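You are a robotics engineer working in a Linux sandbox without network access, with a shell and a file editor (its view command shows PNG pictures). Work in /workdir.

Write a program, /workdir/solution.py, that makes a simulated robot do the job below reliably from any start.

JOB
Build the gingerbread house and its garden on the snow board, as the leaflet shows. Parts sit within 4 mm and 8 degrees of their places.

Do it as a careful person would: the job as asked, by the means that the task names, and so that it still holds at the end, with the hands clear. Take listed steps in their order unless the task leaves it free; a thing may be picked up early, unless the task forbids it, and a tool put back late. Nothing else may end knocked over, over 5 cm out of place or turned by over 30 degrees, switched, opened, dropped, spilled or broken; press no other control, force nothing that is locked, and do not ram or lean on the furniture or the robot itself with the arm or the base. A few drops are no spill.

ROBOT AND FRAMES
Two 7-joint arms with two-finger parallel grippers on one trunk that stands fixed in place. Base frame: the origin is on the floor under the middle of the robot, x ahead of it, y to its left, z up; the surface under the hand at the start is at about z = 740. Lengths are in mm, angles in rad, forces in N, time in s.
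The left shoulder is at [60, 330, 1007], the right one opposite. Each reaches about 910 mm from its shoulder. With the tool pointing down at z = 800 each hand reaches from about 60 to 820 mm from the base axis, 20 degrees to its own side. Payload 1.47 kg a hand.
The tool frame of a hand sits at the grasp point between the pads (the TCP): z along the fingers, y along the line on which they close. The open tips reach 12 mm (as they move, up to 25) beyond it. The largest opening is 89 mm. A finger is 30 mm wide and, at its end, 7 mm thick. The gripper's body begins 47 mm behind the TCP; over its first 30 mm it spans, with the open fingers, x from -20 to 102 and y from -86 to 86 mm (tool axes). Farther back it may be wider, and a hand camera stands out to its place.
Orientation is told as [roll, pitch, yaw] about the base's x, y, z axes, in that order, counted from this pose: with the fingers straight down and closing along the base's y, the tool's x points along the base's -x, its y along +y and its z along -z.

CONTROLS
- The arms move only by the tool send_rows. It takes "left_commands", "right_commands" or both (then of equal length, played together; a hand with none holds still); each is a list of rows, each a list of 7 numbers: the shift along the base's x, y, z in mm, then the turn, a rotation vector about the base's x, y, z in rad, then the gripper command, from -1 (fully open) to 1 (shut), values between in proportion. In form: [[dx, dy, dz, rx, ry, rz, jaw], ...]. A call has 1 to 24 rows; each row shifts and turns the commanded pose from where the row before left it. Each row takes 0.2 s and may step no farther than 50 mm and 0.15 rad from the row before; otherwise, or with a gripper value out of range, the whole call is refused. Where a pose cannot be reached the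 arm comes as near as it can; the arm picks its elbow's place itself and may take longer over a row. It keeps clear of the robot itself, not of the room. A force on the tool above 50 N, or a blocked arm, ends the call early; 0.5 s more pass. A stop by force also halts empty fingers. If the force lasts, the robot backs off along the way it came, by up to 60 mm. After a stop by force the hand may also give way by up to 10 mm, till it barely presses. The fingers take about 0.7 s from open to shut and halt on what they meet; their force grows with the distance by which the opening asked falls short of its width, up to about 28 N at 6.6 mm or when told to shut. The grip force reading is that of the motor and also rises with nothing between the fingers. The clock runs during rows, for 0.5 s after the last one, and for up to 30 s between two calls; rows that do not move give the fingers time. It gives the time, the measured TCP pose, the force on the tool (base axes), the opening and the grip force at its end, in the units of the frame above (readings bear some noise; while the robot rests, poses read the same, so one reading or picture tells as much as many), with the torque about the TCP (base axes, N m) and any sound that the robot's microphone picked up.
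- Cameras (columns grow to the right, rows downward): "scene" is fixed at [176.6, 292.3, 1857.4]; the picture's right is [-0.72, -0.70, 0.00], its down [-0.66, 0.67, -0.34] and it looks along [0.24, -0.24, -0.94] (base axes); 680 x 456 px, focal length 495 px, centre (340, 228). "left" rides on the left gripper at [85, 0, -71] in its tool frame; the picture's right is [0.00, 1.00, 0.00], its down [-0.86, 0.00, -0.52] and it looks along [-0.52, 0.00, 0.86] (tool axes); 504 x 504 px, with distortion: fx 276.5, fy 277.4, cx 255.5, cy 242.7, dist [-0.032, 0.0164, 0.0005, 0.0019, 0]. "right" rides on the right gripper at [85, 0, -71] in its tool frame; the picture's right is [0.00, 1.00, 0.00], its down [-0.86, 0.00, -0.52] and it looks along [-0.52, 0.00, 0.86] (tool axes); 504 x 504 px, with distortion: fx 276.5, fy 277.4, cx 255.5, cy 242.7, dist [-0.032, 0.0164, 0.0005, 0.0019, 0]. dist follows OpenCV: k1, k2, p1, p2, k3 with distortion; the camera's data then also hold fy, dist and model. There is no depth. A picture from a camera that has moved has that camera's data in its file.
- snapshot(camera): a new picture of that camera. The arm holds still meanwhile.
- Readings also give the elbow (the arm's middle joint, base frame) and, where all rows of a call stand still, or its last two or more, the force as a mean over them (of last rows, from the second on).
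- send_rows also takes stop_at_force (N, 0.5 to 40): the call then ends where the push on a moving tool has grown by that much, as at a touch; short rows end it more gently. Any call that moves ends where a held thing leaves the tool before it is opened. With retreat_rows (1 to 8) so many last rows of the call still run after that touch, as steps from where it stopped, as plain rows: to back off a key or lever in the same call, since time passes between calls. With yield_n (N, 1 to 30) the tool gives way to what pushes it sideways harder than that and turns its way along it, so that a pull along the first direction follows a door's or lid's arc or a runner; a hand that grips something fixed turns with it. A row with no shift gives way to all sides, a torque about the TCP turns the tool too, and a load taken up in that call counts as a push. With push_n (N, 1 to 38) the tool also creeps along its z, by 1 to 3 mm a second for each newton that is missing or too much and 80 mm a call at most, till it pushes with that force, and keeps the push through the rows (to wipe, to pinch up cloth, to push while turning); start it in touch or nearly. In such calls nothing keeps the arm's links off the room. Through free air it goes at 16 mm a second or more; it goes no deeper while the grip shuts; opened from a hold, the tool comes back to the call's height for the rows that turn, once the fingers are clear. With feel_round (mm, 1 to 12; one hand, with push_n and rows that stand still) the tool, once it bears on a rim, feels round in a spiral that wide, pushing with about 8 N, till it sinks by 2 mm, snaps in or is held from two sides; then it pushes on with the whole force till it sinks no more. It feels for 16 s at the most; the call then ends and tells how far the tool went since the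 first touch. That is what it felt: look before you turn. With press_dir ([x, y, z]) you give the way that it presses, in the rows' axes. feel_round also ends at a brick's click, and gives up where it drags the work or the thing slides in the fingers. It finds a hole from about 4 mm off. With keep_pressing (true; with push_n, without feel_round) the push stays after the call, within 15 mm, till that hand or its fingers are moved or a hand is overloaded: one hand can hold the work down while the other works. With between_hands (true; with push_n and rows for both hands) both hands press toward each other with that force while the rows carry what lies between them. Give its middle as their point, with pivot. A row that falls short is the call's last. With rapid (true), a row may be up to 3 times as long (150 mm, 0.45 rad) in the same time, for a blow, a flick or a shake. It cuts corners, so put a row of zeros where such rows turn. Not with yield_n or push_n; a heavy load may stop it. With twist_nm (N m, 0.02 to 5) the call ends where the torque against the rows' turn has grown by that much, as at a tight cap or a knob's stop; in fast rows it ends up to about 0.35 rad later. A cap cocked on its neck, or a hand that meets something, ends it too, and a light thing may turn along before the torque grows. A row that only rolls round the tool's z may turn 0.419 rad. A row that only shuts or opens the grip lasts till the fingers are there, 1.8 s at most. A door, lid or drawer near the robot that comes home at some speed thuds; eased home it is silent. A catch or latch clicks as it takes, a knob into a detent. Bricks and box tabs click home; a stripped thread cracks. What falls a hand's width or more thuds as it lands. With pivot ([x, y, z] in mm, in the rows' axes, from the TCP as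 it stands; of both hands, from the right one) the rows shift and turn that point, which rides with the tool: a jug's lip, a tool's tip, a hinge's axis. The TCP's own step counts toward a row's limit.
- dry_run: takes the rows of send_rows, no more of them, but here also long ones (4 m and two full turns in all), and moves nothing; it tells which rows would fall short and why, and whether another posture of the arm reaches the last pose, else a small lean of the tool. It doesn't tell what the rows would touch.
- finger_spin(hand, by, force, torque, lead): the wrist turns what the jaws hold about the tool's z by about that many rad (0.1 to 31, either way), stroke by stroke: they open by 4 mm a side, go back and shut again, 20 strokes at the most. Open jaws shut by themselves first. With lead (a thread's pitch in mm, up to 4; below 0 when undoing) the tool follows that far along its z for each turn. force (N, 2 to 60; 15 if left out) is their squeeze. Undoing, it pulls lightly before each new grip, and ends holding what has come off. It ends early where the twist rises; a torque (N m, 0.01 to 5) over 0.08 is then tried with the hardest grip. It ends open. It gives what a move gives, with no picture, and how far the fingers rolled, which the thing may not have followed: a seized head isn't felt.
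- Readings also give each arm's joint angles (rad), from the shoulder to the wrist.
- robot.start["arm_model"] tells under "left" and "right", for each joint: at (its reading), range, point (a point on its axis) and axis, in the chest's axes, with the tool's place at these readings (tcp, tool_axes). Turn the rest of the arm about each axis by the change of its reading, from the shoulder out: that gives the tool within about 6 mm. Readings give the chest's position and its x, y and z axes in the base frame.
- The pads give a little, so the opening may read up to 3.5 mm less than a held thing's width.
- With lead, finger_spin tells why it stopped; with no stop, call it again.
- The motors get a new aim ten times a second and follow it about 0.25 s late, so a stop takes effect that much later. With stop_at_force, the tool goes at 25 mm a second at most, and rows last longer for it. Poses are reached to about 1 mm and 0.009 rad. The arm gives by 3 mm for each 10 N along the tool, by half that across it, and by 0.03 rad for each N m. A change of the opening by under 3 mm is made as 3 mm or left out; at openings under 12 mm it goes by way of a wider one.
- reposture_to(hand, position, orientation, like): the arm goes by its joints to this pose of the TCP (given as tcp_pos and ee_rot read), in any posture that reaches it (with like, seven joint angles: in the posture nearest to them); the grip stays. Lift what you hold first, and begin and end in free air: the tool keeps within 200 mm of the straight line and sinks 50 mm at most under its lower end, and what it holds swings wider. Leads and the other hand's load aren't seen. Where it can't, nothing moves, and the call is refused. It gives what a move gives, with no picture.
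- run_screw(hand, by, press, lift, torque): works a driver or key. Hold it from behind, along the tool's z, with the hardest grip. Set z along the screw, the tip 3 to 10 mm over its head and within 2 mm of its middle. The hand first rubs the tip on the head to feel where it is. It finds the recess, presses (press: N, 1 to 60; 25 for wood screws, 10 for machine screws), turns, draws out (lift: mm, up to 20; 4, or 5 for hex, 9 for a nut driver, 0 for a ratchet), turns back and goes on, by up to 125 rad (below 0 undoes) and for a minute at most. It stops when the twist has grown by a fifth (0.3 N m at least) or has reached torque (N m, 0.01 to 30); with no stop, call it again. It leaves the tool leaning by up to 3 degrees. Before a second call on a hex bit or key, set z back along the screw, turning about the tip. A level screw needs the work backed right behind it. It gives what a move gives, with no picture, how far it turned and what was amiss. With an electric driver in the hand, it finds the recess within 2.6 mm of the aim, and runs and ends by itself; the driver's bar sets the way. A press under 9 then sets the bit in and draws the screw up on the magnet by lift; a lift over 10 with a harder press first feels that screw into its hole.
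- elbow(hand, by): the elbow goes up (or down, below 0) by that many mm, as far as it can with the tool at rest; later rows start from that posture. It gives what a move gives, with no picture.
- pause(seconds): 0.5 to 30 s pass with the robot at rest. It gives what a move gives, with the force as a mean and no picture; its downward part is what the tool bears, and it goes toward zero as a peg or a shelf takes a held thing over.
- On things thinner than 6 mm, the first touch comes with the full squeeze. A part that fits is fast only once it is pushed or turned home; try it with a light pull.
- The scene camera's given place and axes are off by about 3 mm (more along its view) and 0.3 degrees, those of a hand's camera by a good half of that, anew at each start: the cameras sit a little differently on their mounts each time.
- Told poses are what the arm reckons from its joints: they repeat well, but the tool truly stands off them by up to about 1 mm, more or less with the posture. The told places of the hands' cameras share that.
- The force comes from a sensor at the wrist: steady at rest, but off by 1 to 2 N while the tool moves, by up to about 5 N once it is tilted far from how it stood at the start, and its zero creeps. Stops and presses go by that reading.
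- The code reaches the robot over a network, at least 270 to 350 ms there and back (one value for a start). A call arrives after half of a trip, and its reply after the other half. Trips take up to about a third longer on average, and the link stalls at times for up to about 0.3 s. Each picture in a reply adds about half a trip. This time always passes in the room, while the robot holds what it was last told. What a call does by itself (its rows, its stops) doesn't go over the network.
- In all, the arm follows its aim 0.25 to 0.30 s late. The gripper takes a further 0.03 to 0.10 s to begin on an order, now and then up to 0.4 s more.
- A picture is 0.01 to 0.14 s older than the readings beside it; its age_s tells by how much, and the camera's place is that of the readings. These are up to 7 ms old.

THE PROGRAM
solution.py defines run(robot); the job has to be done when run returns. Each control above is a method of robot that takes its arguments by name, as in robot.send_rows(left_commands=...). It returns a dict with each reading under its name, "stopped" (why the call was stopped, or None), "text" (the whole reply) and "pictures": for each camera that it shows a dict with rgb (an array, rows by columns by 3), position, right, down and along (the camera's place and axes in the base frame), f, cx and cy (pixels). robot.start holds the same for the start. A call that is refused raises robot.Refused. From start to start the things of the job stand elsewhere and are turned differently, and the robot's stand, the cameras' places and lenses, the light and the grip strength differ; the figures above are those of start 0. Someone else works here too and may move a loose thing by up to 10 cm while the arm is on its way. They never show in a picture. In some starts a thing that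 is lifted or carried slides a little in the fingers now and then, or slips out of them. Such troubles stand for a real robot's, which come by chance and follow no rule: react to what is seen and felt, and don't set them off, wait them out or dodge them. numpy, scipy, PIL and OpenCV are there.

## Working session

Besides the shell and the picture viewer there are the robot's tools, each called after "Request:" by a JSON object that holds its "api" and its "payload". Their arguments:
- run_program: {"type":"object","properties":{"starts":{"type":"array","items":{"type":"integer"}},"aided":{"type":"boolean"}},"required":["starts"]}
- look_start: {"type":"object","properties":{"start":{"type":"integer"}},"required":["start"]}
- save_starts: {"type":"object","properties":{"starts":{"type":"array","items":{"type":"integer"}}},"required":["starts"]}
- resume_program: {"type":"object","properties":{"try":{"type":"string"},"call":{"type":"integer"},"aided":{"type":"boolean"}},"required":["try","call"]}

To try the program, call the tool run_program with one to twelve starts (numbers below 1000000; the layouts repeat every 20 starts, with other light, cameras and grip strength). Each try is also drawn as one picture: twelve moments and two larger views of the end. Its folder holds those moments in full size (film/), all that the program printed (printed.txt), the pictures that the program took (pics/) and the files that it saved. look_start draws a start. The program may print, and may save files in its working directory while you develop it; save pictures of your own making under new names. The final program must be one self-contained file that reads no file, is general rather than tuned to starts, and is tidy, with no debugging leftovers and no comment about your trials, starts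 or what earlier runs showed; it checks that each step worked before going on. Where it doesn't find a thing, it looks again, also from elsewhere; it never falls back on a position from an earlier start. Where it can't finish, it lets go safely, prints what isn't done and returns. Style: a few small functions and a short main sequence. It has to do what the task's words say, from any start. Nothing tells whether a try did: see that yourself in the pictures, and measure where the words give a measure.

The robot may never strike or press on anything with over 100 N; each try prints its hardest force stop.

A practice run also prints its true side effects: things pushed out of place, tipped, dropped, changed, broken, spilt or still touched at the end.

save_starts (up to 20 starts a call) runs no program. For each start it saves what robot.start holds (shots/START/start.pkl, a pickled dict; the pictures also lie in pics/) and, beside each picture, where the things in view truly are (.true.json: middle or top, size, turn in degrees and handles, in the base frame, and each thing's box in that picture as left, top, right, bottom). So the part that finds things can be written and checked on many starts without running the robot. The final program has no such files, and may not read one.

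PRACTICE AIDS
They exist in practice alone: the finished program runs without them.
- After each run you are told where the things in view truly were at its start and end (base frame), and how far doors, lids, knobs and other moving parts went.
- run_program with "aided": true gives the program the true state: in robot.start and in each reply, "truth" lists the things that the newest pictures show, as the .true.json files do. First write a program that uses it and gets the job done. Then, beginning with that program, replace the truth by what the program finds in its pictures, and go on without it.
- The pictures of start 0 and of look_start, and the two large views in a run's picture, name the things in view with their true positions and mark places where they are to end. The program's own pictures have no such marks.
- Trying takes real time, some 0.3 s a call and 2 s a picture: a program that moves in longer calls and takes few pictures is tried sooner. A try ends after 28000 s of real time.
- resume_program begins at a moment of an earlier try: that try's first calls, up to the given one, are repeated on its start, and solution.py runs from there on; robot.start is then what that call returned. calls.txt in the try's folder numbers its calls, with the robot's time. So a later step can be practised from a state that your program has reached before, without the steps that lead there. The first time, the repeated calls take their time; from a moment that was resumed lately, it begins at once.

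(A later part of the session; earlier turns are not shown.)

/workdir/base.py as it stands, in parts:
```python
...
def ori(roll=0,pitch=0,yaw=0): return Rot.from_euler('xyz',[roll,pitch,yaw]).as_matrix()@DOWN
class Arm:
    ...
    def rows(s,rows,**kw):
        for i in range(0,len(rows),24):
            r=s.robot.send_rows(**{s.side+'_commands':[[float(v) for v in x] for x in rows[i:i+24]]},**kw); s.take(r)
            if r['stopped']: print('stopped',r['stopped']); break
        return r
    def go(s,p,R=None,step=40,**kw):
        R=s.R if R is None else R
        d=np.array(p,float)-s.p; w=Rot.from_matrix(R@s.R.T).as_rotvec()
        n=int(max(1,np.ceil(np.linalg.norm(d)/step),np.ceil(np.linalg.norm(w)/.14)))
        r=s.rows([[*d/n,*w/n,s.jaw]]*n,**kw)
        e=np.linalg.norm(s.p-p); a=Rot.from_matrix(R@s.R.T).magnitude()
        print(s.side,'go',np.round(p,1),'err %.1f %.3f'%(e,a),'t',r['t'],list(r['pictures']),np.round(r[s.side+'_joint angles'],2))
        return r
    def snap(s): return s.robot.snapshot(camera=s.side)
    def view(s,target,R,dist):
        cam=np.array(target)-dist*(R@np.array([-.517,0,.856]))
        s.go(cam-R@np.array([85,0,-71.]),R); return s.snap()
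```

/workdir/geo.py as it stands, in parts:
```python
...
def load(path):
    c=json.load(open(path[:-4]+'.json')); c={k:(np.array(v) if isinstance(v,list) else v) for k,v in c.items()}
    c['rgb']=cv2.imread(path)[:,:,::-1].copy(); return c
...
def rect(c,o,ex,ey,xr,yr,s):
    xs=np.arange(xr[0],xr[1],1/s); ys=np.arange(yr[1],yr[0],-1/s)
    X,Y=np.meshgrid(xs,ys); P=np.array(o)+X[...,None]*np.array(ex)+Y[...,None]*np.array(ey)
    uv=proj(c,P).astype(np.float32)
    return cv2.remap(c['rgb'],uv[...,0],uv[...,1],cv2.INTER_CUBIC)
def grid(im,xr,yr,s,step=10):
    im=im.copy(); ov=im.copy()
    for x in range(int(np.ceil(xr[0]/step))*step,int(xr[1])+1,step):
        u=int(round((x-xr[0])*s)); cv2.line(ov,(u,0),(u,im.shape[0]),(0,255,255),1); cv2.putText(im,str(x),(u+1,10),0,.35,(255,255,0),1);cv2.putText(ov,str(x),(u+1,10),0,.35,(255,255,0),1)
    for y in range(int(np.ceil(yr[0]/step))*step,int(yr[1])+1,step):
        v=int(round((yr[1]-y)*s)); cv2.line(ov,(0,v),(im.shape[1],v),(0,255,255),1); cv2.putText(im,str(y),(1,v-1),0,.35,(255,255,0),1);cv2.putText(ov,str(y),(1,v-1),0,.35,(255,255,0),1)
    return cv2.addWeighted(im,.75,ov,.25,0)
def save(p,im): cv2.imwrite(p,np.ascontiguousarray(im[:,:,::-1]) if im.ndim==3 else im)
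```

Request:
{"api": "run_program", "payload": {"starts": [0], "aided": true}}

```text
start 0: the program ran to its end; ended at 96 s after 67 calls; force stops 0; side effects: none; picture: runs/004_start0/film.png
truly, at the start (base frame, mm): snow board middle [415.0, 99.0, 750.0], turned -92.0 degrees; gable wall middle [566.0, 405.0, 814.0], turned -92.0 degrees; gable wall middle [604.0, 404.0, 814.0], turned -92.0 degrees; chocolate door panel middle [465.0, -135.0, 777.0], turned -90.0 degrees; lower tree piece middle [424.0, -240.0, 774.0], turned -90.0 degrees; lower tree piece middle [464.0, -240.0, 774.0], turned -90.0 degrees; biscuit fence middle [505.0, -135.0, 769.0], turned -90.0 degrees; biscuit fence middle [545.0, -135.0, 769.0], turned -90.0 degrees; side wall middle [490.0, 407.0, 777.0], turned -92.0 degrees; roof panel middle [347.0, 465.0, 751.0], turned -115.0 degrees; upper tree piece middle [504.0, -240.0, 781.0], turned -90.0 degrees; side wall middle [528.0, 406.0, 777.0], turned -92.0 degrees; roof panel middle [317.0, -147.0, 751.0], turned -86.0 degrees; upper tree piece middle [544.0, -240.0, 781.0], turned -90.0 degrees; red lollipop middle [578.0, -43.0, 748.0], turned -138.0 degrees; yellow lollipop middle [260.0, 78.0, 748.0], turned -23.0 degrees
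truly, at the end (base frame, mm): snow board middle [415.0, 99.0, 750.0], turned -92.0 degrees; gable wall middle [566.0, 405.0, 814.0], turned -92.0 degrees; gable wall middle [604.0, 404.0, 814.0], turned -92.0 degrees; chocolate door panel middle [465.0, -135.0, 777.0], turned -90.0 degrees; lower tree piece middle [424.0, -240.0, 774.0], turned -90.0 degrees; lower tree piece middle [464.0, -240.0, 774.0], turned -90.0 degrees; biscuit fence middle [505.0, -135.0, 769.0], turned -90.0 degrees; biscuit fence middle [545.0, -135.0, 769.0], turned -90.0 degrees; side wall middle [490.0, 407.0, 777.0], turned -92.0 degrees; roof panel middle [347.0, 465.0, 751.0], turned -115.0 degrees; upper tree piece middle [504.0, -240.0, 781.0], turned -90.0 degrees; side wall middle [528.0, 406.0, 777.0], turned -92.0 degrees; roof panel middle [317.0, -147.0, 751.0], turned -86.0 degrees; upper tree piece middle [544.0, -240.0, 781.0], turned -90.0 degrees; red lollipop middle [578.0, -43.0, 748.0], turned -138.0 degrees; yellow lollipop middle [260.0, 78.0, 748.0], turned -23.0 degrees
94]
right go [ 314.1 -147.   821.5] err 0.6 0.005 t 19.5 [] [ 0.88 -0.26 -0.27  2.78 -0.13  0.62 -2.42]
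right go [ 506.  -190.   885.3] err 1.2 0.008 t 22.3 [] [ 0.55  0.55 -0.4   1.56  0.28  1.62 -3.06]
right go [ 385.7 -240.   844. ] err 1.5 0.005 t 25.4 [] [ 0.14 -0.4  -0.02  3.   -0.98  0.08 -2.05]
right go [ 426.7 -135.   844. ] err 1.2 0.003 t 27.4 [] [ 0.16 -0.12  0.3   2.69 -1.03  0.21 -1.7 ]
right go [ 487.4 -135.   852.5] err 1.8 0.003 t 30.2 [] [ 0.25  0.07  0.19  2.38 -0.2   0.52 -2.53]
right go [ 486.4 -240.   862.5] err 0.8 0.003 t 32.1 [] [ 0.14 -0.06  0.08  2.51 -0.08  0.5  -2.86]
right go [585.4 -43.  807.4] err 0.2 0.006 t 34.8 [] [ 0.34  0.62  0.19  1.66 -0.15  0.88 -2.54]
right go [614.  -43.  815.3] err 5.2 0.101 t 36.9 [] [ 0.34  1.23  0.24  0.56 -0.03  1.77 -2.67]
right go [ 450 -200 1000] err 1.8 0.003 t 40.9 [] [ 0.24 -0.22  0.08  2.17  0.02  1.19 -1.27]
right go [ 544.  -221.6  890.2] err 0.7 0.005 t 42.5 [] [ 0.19  0.18  0.03  2.05 -0.01  0.91 -1.34]
right go [ 450 -200 1000] err 1.2 0.004 t 46.5 [] [ 0.22 -0.22  0.1   2.17  0.02  1.18  0.3 ]
right go [ 568.8 -240.   860.3] err 1.2 0.004 t 48.4 [] [0.13 0.5  0.03 1.64 0.03 1.3  0.14]
right go [ 568.8 -135.   850.3] err 1.3 0.007 t 50.5 [] [0.26 0.6  0.08 1.52 0.05 1.31 0.32]
right go [ 450 -300 1000] err 0.9 0.009 t 54.0 [] [ 0.11 -0.28 -0.03  2.24  0.    1.19  0.08]
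left go [425.8 407.  859.1] err 0.7 0.004 t 55.9 [] [ 0.65 -0.56 -1.17  2.84 -1.25  0.26 -2.53]
left go [510.  405.  925.1] err 0.9 0.003 t 57.9 [] [ 1.03 -0.55 -1.22  2.48 -0.82  0.6  -2.74]
left go [586.  405.  965.3] err 1.9 0.004 t 61.5 [] [ 2.61 -0.96 -2.14  0.87 -0.66  2.13 -2.95]
left go [592.1 178.  834.5] err 1.6 0.004 t 65.0 [] [ 2.5  -0.81 -2.01  1.81 -0.83  1.09 -2.34]
left go [631.  178.  855.3] err 3.7 0.040 t 67.4 [] [ 3.06 -1.3  -2.    0.6  -0.83  2.02 -2.63]
left go [ 500  400 1000] err 1.6 0.006 t 72.0 [] [ 1.4  -0.59 -1.29  2.01 -0.58  1.36 -1.26]
left go [566.  371.1 945.9] err 1.4 0.009 t 73.6 [] [ 1.85 -0.58 -1.7   1.9  -0.62  1.23 -1.22]
left go [ 500  400 1000] err 1.1 0.008 t 77.4 [] [ 1.12 -0.3  -1.17  2.05 -0.29  1.22  0.08]
left go [651.2 403.9 910.3] err 0.9 0.005 t 80.2 [] [ 0.32  0.95 -0.88  1.    0.57  1.72 -0.4 ]
left go [668.2 403.9 929.1] err 14.1 0.112 t 82.1 [] [ 0.08  1.14 -0.78  0.49  0.59  2.01 -0.29]
left go [ 500  400 1000] err 1.9 0.001 t 85.7 [] [ 1.56  0.4  -1.89  2.04  0.4   1.26 -0.48]
-0.5 66.8 0.0 87.7
0 44.8 0.1 89.6
0.5 22.0 0.1 91.4
0.8 7.9 0.0 93.2
1 0.0 22.3 94.9
```

```bash
cd /workdir; head -8 runs/004_start0/printed.txt; python3 -c "
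from geo import *
import glob
fs=sorted(glob.glob('runs/004_start0/pics/*[tf]t.png')+glob.glob('runs/004_start0/pics/*right.png'))
fs=sorted(set(fs))[2:]
ims=[]
for f in fs:
    im=cv2.resize(load(f)['rgb'][::-1,::-1],(280,280),interpolation=cv2.INTER_AREA).copy()
    cv2.putText(im,f.split('/')[-1][:5],(5,20),0,.6,(255,0,0),2); ims.append(im)
while len(ims)%6: ims.append(ims[0]*0)
save('tmp/a.png',np.vstack([np.hstack(ims[i:i+6]) for i in range(0,len(ims),6)]))
"
```

```text
left go [ 400  450 1050] err 0.7 0.002 t 1.9 [] [ 0.7  -0.64 -0.78  2.18 -0.44  1.46 -3.06]
right go [451.   99.  915.3] err 1.6 0.007 t 5.0 [] [ 0.73  0.83 -0.08  0.98  0.39  1.76 -2.48]
right go [396.   99.  805.3] err 1.7 0.007 t 8.0 [] [ 0.82  0.77 -0.09  1.42  0.43  1.4  -2.58]
right go [396.   20.  805.3] err 1.5 0.008 t 9.8 [] [ 0.78  0.59 -0.15  1.71  0.42  1.32 -2.7 ]
right go [486.   99.  805.3] err 1.3 0.008 t 12.1 [] [ 0.7   1.1  -0.09  0.82  0.39  1.67 -2.56]
right go [365.6  99.  911.6] err 1.7 0.006 t 14.5 [] [ 1.16  0.24 -0.22  1.91  0.06  0.99 -2.23]
right go [ 353.  -147.   812.3] err 1.6 0.005 t 17.3 [] [ 0.82  0.25 -0.4   2.23  0.32  1.21 -2.94]
right go [ 314.1 -147.   821.5] err 0.6 0.005 t 19.5 [] [ 0.88 -0.26 -0.27  2.78 -0.13  0.62 -2.42]
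```

View /workdir/tmp/a.png

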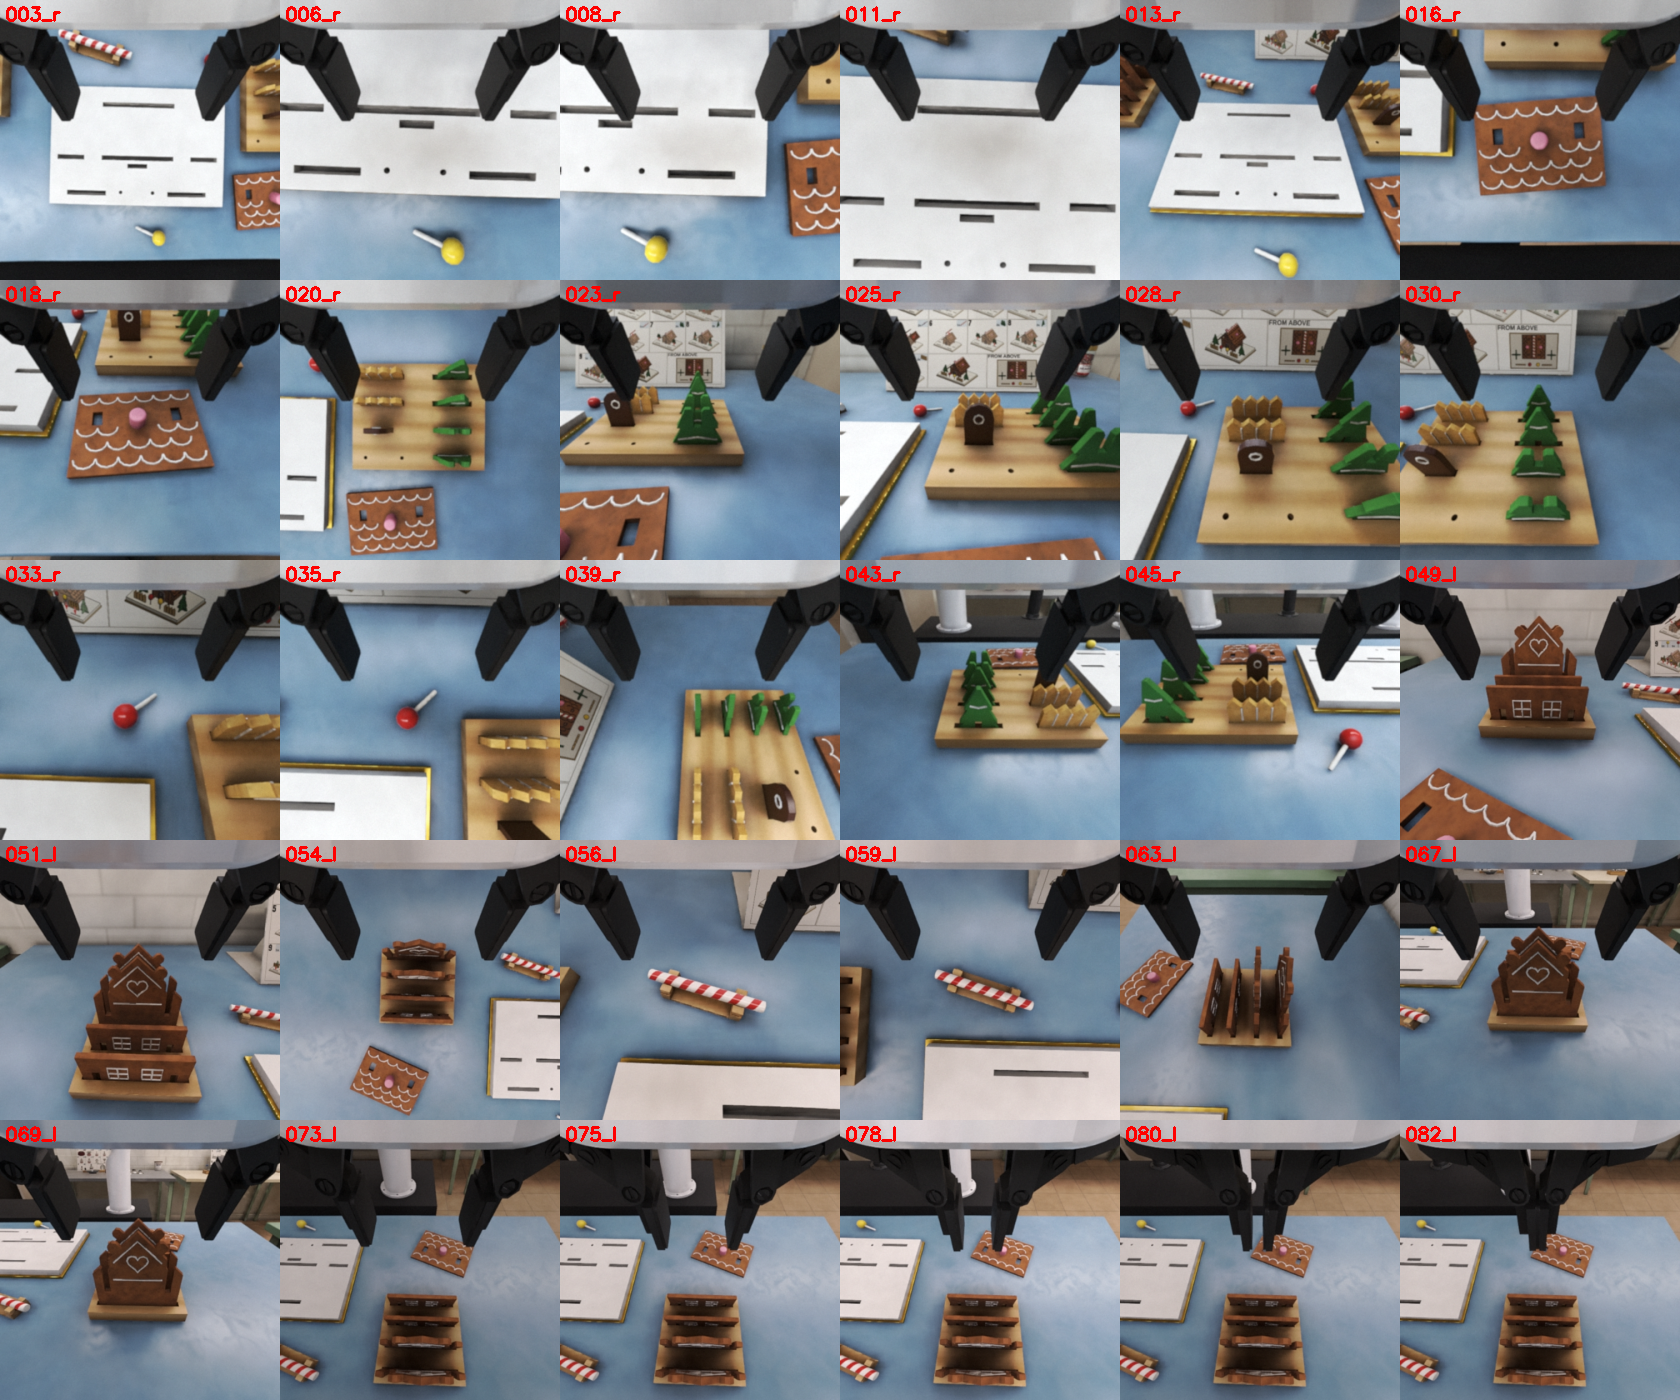

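```bash
cd /workdir; cat > m1.py <<'E'
from geo import *
def ax(y): y=np.radians(y); return np.array([np.cos(y),np.sin(y),0]),np.array([-np.sin(y),np.cos(y),0])
P='runs/004_start0/pics/'
ex,ey=ax(-92)
xr,yr=(-160,160),(-112,112)
c=load(P+'003_right.png')
save('tmp/a.png',grid(rect(c,[415,99,760],ex,ey,xr,yr,4),xr,yr,4))
Z=np.array([0,0,1.])
xr,yr=(-70,70),(-5,145)
a=grid(rect(load(P+'067_left.png'),np.array([604,404,747])+3.5*ey,ex,Z,xr,yr,5),xr,yr,5)
b=grid(rect(load(P+'049_left.png'),np.array([490,407,747])-3.5*ey,ex,Z,xr,yr,5),xr,yr,5)
save('tmp/b.png',np.hstack([a,b]))
E
python3 m1.py
```

```text
(no output)
```

View /workdir/tmp/a.png

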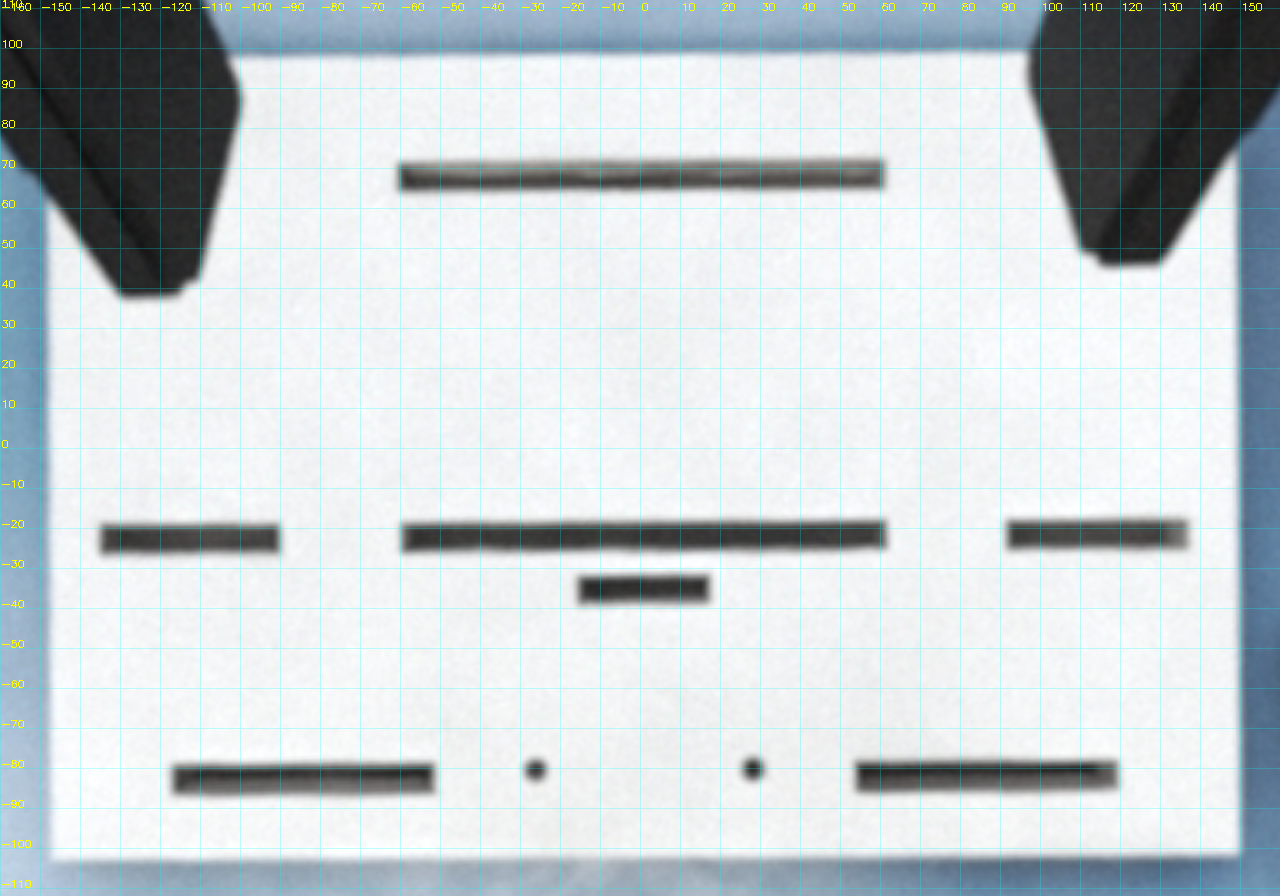

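View /workdir/tmp/b.png

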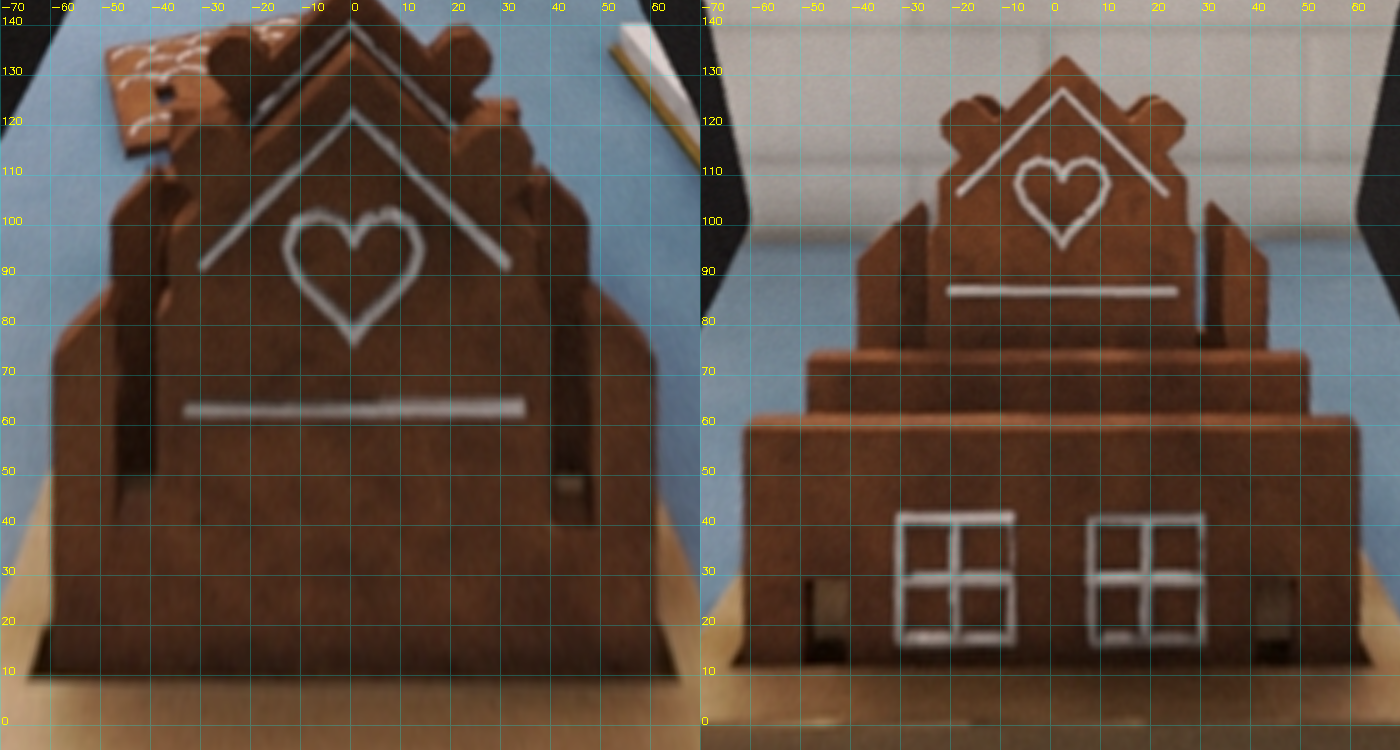

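```bash
cd /workdir; cat > m1.py <<'E'
from geo import *
def ax(y): y=np.radians(y); return np.array([np.cos(y),np.sin(y),0]),np.array([-np.sin(y),np.cos(y),0])
P='runs/004_start0/pics/'
Z=np.array([0,0,1.])
ex,ey=ax(-90)
xr,yr=(-38,38),(-3,75)
g=lambda f,o,sg: grid((255*(rect(load(P+f),np.array(o)+sg*3.5*ey,ex,Z,xr,yr,5)/255.)**.7).astype(np.uint8),xr,yr,5)
a=np.hstack([g('023_right.png',[424,-240,747],-1),g('043_right.png',[544,-240,747],1),g('025_right.png',[465,-135,747],-1),g('045_right.png',[545,-135,747],1)])
ex,ey=ax(-86)
xr,yr=(-76,76),(-56,56)
b=grid(rect(load(P+'016_right.png'),[317,-147,746],ex,ey,xr,yr,5),xr,yr,5)
ex,ey=ax(-110)
c=grid(rect(load(P+'059_left.png'),[595,178,760],ex,ey,xr,yr,5),xr,yr,5)
save('tmp/a.png',np.vstack([a,np.hstack([b,c])]))
ims=[cv2.resize(load(P+f)['rgb'][::-1,::-1][y:y+h,x:x+w],None,fx=3,fy=3,interpolation=cv2.INTER_CUBIC) for f,x,y,w,h in [('056_left.png',140,200,250,150),('018_right.png',130,180,250,150),('006_right.png',200,360,250,140),('035_right.png',150,200,250,140)]]
save('tmp/b.png',np.vstack([np.hstack(ims[:2]),np.hstack(ims[2:])]))
E
python3 m1.py
```

```text
(no output)
```

View /workdir/tmp/a.png

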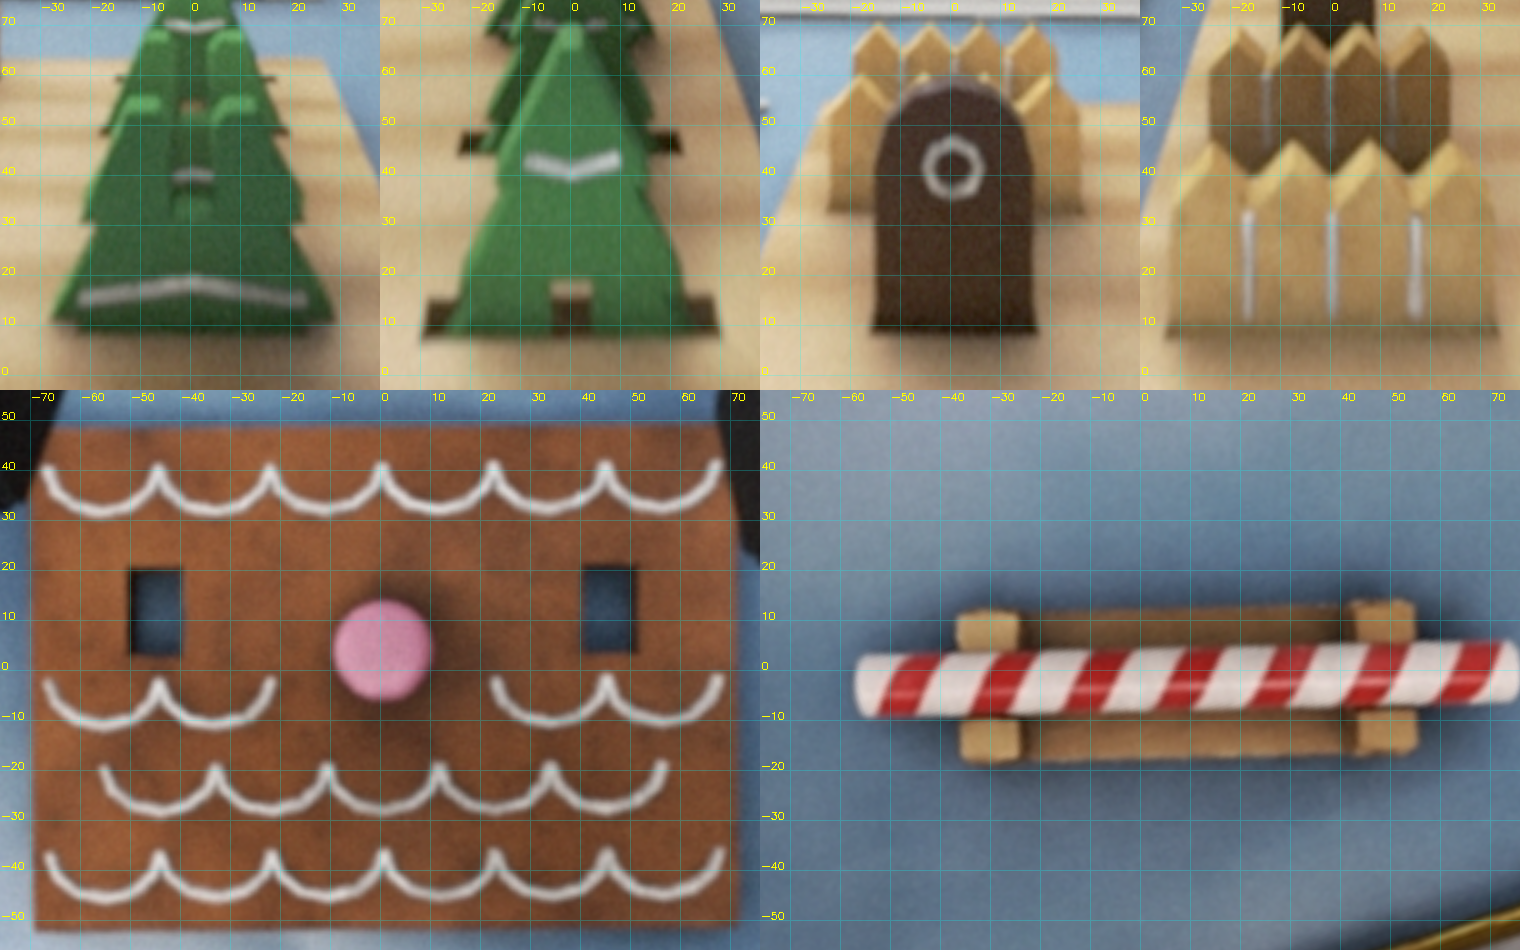

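View /workdir/tmp/b.png

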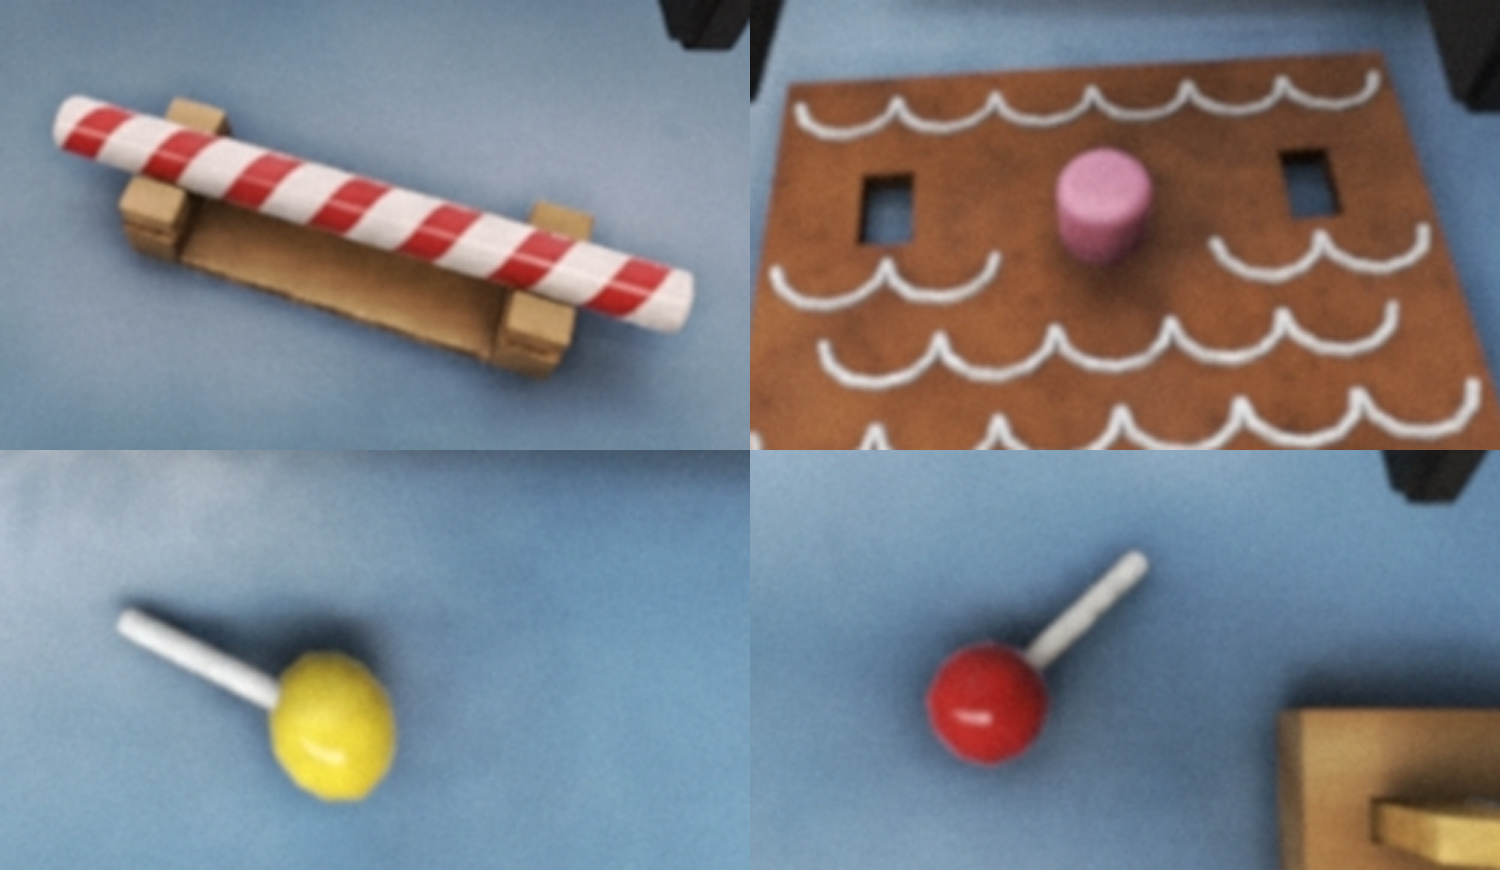

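```bash
cd /workdir; cat >> base.py <<'E'
def jaw_for(w): return float(np.interp(w,[0,7.9,22,44.8,66.8,88.7],[.975,.8,.5,0,-.5,-1]))
def grip(a,j):
    a.jaw=j; r=a.rows([[0,0,0,0,0,0,j]]); print('grip',j,a.w,r[a.side+'_gripper_force']); return r
def fine(a,p,R,n=2):
    for i in range(n):
        r=a.go(p,R)
    return r
E
cat base.py > solution.py; cat >> solution.py <<'E'
def run(robot):
    L,R=Arm(robot,'left'),Arm(robot,'right')
    T=lambda a,yaw=0: ori(0,a,yaw)
    R.go([400,-200,1050])
    YL=np.radians(88)
    show=np.array([520,60,1000.])
    L.go([500,200,1000],T(0,0))
    L.go(show,T(0,0))
    Rv=ori(0,-1.0,np.pi/2)
    R.go([450,-250,1050],ori(0,-.5,.8))
    R.view(show+[0,0,10],Rv,190)
    L.go(show,T(0,np.pi/2))
    R.snap()
    for w in (45,22,8):
        grip(L,jaw_for(w)); R.snap()
    L.go(show,T(0,0)); R.snap()
    R.go(R.p+[0,-100,0])
    for (x,y,top,h) in ((566,405,882,135),(490,407,807,60)):
        L.jaw=jaw_for(24)
        L.go([x,y,1000],T(0,YL))
        L.go([x,y,top+40],T(0,YL)); L.snap()
        fine(L,[x,y,top-8],T(0,YL)); L.snap()
        r=grip(L,1); L.snap()
        r=L.go([x,y,top+12],T(0,YL),step=10); print(r['text'])
        L.go([x,y,1050],T(0,YL)); L.snap()
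        s=show+[0,0,50]
        L.go(s,T(0,0)); 
        R.view(s+[0,0,-h/2+10],Rv,230); print(R.r.get('truth'))
        r=R.view(s+[0,0,-h+25],Rv,165); print([t for t in r['truth'] if t['centre'][2]>900], L.p)
        R.go(R.p+[0,-100,0])
        L.go([415+(68 if h>100 else -22),99,760+h+5],T(0,YL)); L.snap()
        L.go([x,y,1050],T(0,YL))
        fine(L,[x,y,top+12],T(0,YL))
        L.go([x,y,top-8],T(0,YL),stop_at_force=5); print(L.p,L.f)
        grip(L,jaw_for(24)); L.go([x,y,1000],T(0,YL))
E
```

```text
(no output)
```

Request:
{"api": "run_program", "payload": {"starts": [0], "aided": true}}

```text
start 0: the program ran to its end; ended at 96 s after 67 calls; force stops 0; side effects: none; picture: runs/005_start0/film.png
truly, at the start (base frame, mm): snow board middle [415.0, 99.0, 750.0], turned -92.0 degrees; gable wall middle [566.0, 405.0, 814.0], turned -92.0 degrees; gable wall middle [604.0, 404.0, 814.0], turned -92.0 degrees; chocolate door panel middle [465.0, -135.0, 777.0], turned -90.0 degrees; lower tree piece middle [424.0, -240.0, 774.0], turned -90.0 degrees; lower tree piece middle [464.0, -240.0, 774.0], turned -90.0 degrees; biscuit fence middle [505.0, -135.0, 769.0], turned -90.0 degrees; biscuit fence middle [545.0, -135.0, 769.0], turned -90.0 degrees; side wall middle [490.0, 407.0, 777.0], turned -92.0 degrees; roof panel middle [347.0, 465.0, 751.0], turned -115.0 degrees; upper tree piece middle [504.0, -240.0, 781.0], turned -90.0 degrees; side wall middle [528.0, 406.0, 777.0], turned -92.0 degrees; roof panel middle [317.0, -147.0, 751.0], turned -86.0 degrees; upper tree piece middle [544.0, -240.0, 781.0], turned -90.0 degrees; red lollipop middle [578.0, -43.0, 748.0], turned -138.0 degrees; yellow lollipop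 middle [260.0, 78.0, 748.0], turned -23.0 degrees
truly, at the end (base frame, mm): snow board middle [415.0, 99.0, 750.0], turned -92.0 degrees; gable wall middle [566.0, 405.0, 814.0], turned -92.0 degrees; gable wall middle [604.0, 404.0, 814.0], turned -92.0 degrees; chocolate door panel middle [465.0, -135.0, 777.0], turned -90.0 degrees; lower tree piece middle [424.0, -240.0, 774.0], turned -90.0 degrees; lower tree piece middle [464.0, -240.0, 774.0], turned -90.0 degrees; biscuit fence middle [505.0, -135.0, 769.0], turned -90.0 degrees; biscuit fence middle [545.0, -135.0, 769.0], turned -90.0 degrees; side wall middle [490.0, 408.0, 777.0], turned -92.0 degrees; roof panel middle [347.0, 465.0, 751.0], turned -115.0 degrees; upper tree piece middle [504.0, -240.0, 781.0], turned -90.0 degrees; side wall middle [528.0, 406.0, 777.0], turned -92.0 degrees; roof panel middle [317.0, -147.0, 751.0], turned -86.0 degrees; upper tree piece middle [544.0, -240.0, 781.0], turned -90.0 degrees; red lollipop middle [578.0, -43.0, 748.0], turned -138.0 degrees; yellow lollipop middle [260.0, 78.0, 748.0], turned -23.0 degrees
.0, 7.0, 44.0], 'yaw': -90.0, 'tilt': 0, 'foot_top_z': [747.0, 791.0]}, {'name': 'biscuit fence', 'centre': [545.0, -135.0, 769.0], 'size': [64.0, 7.0, 44.0], 'yaw': -90.0, 'tilt': 0, 'foot_top_z': [747.0, 791.0]}, {'name': 'side wall', 'centre': [521.0, 60.0, 1028.0], 'size': [124.0, 7.0, 60.0], 'yaw': -180.0, 'tilt': 0, 'foot_top_z': [997.0, 1058.0]}, {'name': 'roof panel', 'centre': [347.0, 465.0, 751.0], 'size': [140.0, 100.0, 23.0], 'yaw': -115.0, 'tilt': 0, 'foot_top_z': [740.0, 763.0]}, {'name': 'side wall', 'centre': [528.0, 406.0, 777.0], 'size': [124.0, 7.0, 60.0], 'yaw': -92.0, 'tilt': 0, 'foot_top_z': [747.0, 807.0]}, {'name': 'roof panel',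 'centre': [317.0, -147.0, 751.0], 'size': [140.0, 100.0, 23.0], 'yaw': -86.0, 'tilt': 0, 'foot_top_z': [740.0, 763.0]}, {'name': 'upper tree piece', 'centre': [544.0, -240.0, 781.0], 'size': [58.0, 7.0, 68.0], 'yaw': -90.0, 'tilt': 0, 'foot_top_z': [747.0, 815.0]}, {'name': 'red lollipop', 'centre': [578.0, -43.0, 748.0], 'size': [23.0, 23.0, 55.0], 'yaw': -138.0, 'tilt': 78, 'foot_top_z': [729.0, 767.0]}, {'name': 'yellow lollipop', 'centre': [260.0, 78.0, 748.0], 'size': [23.0, 23.0, 55.0], 'yaw': -23.0, 'tilt': 78, 'foot_top_z': [729.0, 767.0]}, {'name': 'candy stick', 'centre': [590.0, 170.0, 758.0], 'size': [12.0, 12.0, 130.0], 'yaw': 161.0, 'tilt': 90, 'foot_top_z': [751.0, 764.0]}, {'name': 'garden rack', 'centre': [484.0, -190.0, 749.0], 'size': [200.0, 160.0, 18.0], 'yaw': -90.0, 'tilt': 0, 'foot_top_z': [740.0, 758.0]}]
right go [5.2000e+02 7.0000e-01 1.0527e+03] err 151.6 0.477 t 79.3 [] [ 2.22 -2.02 -0.79  2.27 -1.44  1.69 -3.06]
[{'name': 'side wall', 'centre': [521.0, 60.0, 1028.0], 'size': [124.0, 7.0, 60.0], 'yaw': -180.0, 'tilt': 0, 'foot_top_z': [997.0, 1058.0]}] [ 520.3   59.6 1050. ]
right go [ 481.4 -245.9 1051.7] err 89.8 0.009 t 80.9 [] [ 2.19 -2.02 -0.78  2.28 -1.43  1.7  -3.06]
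left go [393  99 825] err 1.2 0.003 t 84.0 [] [ 0.9   0.03 -0.3   2.47  0.02  0.65 -1.01]
left go [ 490  407 1050] err 1.1 0.004 t 87.5 [] [ 0.56 -0.19 -0.67  1.96 -0.13  1.33 -1.68]
left go [490 407 819] err 0.7 0.003 t 89.5 [] [ 0.57  0.18 -0.75  2.35  0.2   0.67 -1.93]
left go [490 407 819] err 0.3 0.003 t 90.6 [] [ 0.57  0.18 -0.75  2.35  0.2   0.67 -1.93]
left go [490 407 799] err 0.1 0.011 t 92.3 [] [ 0.54  0.24 -0.71  2.36  0.28  0.61 -1.98]
[490.  406.9 799.1] [-0.4  0.3  1.1]
grip 0.45614035087719296 23.9 0.1
left go [ 490  407 1000] err 0.6 0.007 t 95.6 [] [ 0.57 -0.17 -0.71  2.09 -0.11  1.19 -1.69]
```

```bash
cd /workdir; grep -v "^\[{" runs/005_start0/printed.txt | grep -E "go|grip|stop|force" | cut -c1-140 | head -42; cat > sheet.py <<'E'
import sys,glob
from geo import *
def sheet(d,sel=None,size=280,cols=6,out='tmp/a.png'):
    fs=sorted(f for f in glob.glob(d+'/pics/*.png') if 'scene' not in f and not f.split('/')[-1].startswith('000'))
    if sel: fs=[f for f in fs if sel(int(f.split('/')[-1].split('_')[0]))]
    ims=[]
    for f in fs:
        im=cv2.resize(cv2.imread(f)[::-1,::-1,::-1],(size,size),interpolation=cv2.INTER_AREA).copy()
        cv2.putText(im,f.split('/')[-1][:5],(5,20),0,.6,(255,0,0),2); ims.append(im)
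    while len(ims)%cols: ims.append(ims[0]*0)
    save(out,np.vstack([np.hstack(ims[i:i+cols]) for i in range(0,len(ims),cols)]))
if __name__=='__main__':
    a=sys.argv
    lo,hi=(int(a[2]),int(a[3])) if len(a)>3 else (0,9999)
    sheet(a[1],lambda n:lo<=n<=hi,int(a[4]) if len(a)>4 else 280,int(a[5]) if len(a)>5 else 6)
E
python3 sheet.py runs/005_start0
```

```text
right go [ 400 -200 1050] err 0.2 0.002 t 1.3 [] [ 0.74 -0.42 -0.31  2.19 -0.12  1.35 -2.66]
left go [ 500  200 1000] err 0.9 0.003 t 2.6 [] [ 0.68 -0.06 -0.38  2.   -0.02  1.19 -2.83]
left go [ 520.   60. 1000.] err 0.4 0.002 t 4.2 [] [ 0.76  0.2  -0.26  1.7   0.05  1.24 -2.64]
right go [ 450 -250 1050] err 1.0 0.002 t 6.7 [] [ 1.44 -1.26 -0.92  2.41 -0.92  1.23 -3.06]
right go [ 520.   -24.3 1048.4] err 123.3 0.480 t 9.1 [] [ 2.24 -2.02 -0.79  2.27 -1.47  1.7  -3.06]
left go [ 520.   60. 1000.] err 0.6 0.002 t 12.9 [] [ 0.9   0.21 -0.41  1.7   0.09  1.25 -1.1 ]
grip -0.00454545454545461 44.5 0.1
grip 0.5 22.3 0.1
grip 0.797872340425532 8.8 0.0
left go [ 520.   60. 1000.] err 1.5 0.006 t 22.4 [] [ 0.74  0.2  -0.23  1.71  0.05  1.24 -2.64]
right go [ 482.4 -241.7 1050. ] err 91.2 0.014 t 24.7 [] [ 2.22 -2.02 -0.78  2.27 -1.45  1.71 -3.06]
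left go [ 566  405 1000] err 1.1 0.004 t 28.6 [] [ 0.46  0.15 -0.65  1.8   0.1   1.23 -1.82]
left go [566 405 922] err 0.4 0.004 t 29.9 [] [ 0.44  0.22 -0.62  1.95  0.15  1.02 -1.86]
left go [566 405 874] err 0.2 0.005 t 31.8 [] [ 0.41  0.29 -0.59  2.01  0.2   0.9  -1.9 ]
left go [566 405 874] err 0.6 0.004 t 32.8 [] [ 0.41  0.29 -0.59  2.01  0.21  0.9  -1.9 ]
grip 1 5.2 27.0
left go [566 405 894] err 1.3 0.007 t 37.6 [] [ 0.41  0.25 -0.6   1.99  0.18  0.94 -1.88]
left_contact_force: [0.0, 0.0, -0.6]
left_gripper_width: 5.2
left_gripper_force: 27.2
right_contact_force: [-1.4, 0.6, 0.3]
right_gripper_width: 88.7
right_gripper_force: 0.1
left go [ 566  405 1050] err 0.8 0.006 t 39.3 [] [ 0.4   0.13 -0.59  1.67  0.08  1.36 -1.82]
left go [ 520.   60. 1050.] err 1.4 0.006 t 42.8 [] [ 0.78  0.2  -0.28  1.57  0.05  1.38 -2.65]
right go [ 520.   -64.2 1032. ] err 94.4 0.493 t 43.9 [] [ 2.22 -2.01 -0.78  2.27 -1.45  1.71 -3.05]
right go [5.200e+02 7.000e-01 9.777e+02] err 166.2 0.479 t 45.4 [] [ 2.23 -2.02 -0.79  2.27 -1.46  1.7  -3.06]
right go [ 481.7 -244.  1049.9] err 90.6 0.013 t 47.1 [] [ 2.21 -2.02 -0.78  2.27 -1.44  1.71 -3.06]
left go [483  99 900] err 1.0 0.005 t 50.1 [] [ 0.82  0.12 -0.33  2.11  0.04  0.92 -1.13]
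left go [ 566  405 1050] err 0.5 0.002 t 53.3 [] [ 0.52  0.14 -0.73  1.67  0.1   1.37 -1.83]
left go [566 405 894] err 1.4 0.004 t 55.1 [] [ 0.46  0.27 -0.66  1.99  0.2   0.95 -1.9 ]
left go [566 405 894] err 0.7 0.003 t 56.1 [] [ 0.47  0.27 -0.66  1.99  0.2   0.95 -1.9 ]
left go [566 405 874] err 0.7 0.006 t 57.8 [] [ 0.45  0.3  -0.64  2.    0.22  0.91 -1.91]
grip 0.45614035087719296 23.9 0.1
left go [ 566  405 1000] err 0.4 0.004 t 60.9 [] [ 0.46  0.15 -0.65  1.8   0.09  1.23 -1.82]
left go [ 490  407 1000] err 0.7 0.005 t 62.3 [] [ 0.56 -0.18 -0.69  2.09 -0.12  1.18 -1.69]
left go [490 407 847] err 1.6 0.006 t 64.0 [] [ 0.52  0.1  -0.7   2.32  0.1   0.75 -1.86]
left go [490 407 799] err 0.7 0.007 t 65.8 [] [ 0.48  0.23 -0.64  2.35  0.24  0.62 -1.96]
left go [490 407 799] err 0.9 0.005 t 66.9 [] [ 0.48  0.23 -0.65  2.36  0.23  0.61 -1.95]
grip 1 5.6 27.4
left go [490 407 819] err 1.1 0.009 t 70.9 [] [ 0.5   0.17 -0.67  2.36  0.17  0.65 -1.9 ]
left_contact_force: [0.1, 0.2, -0.6]
```

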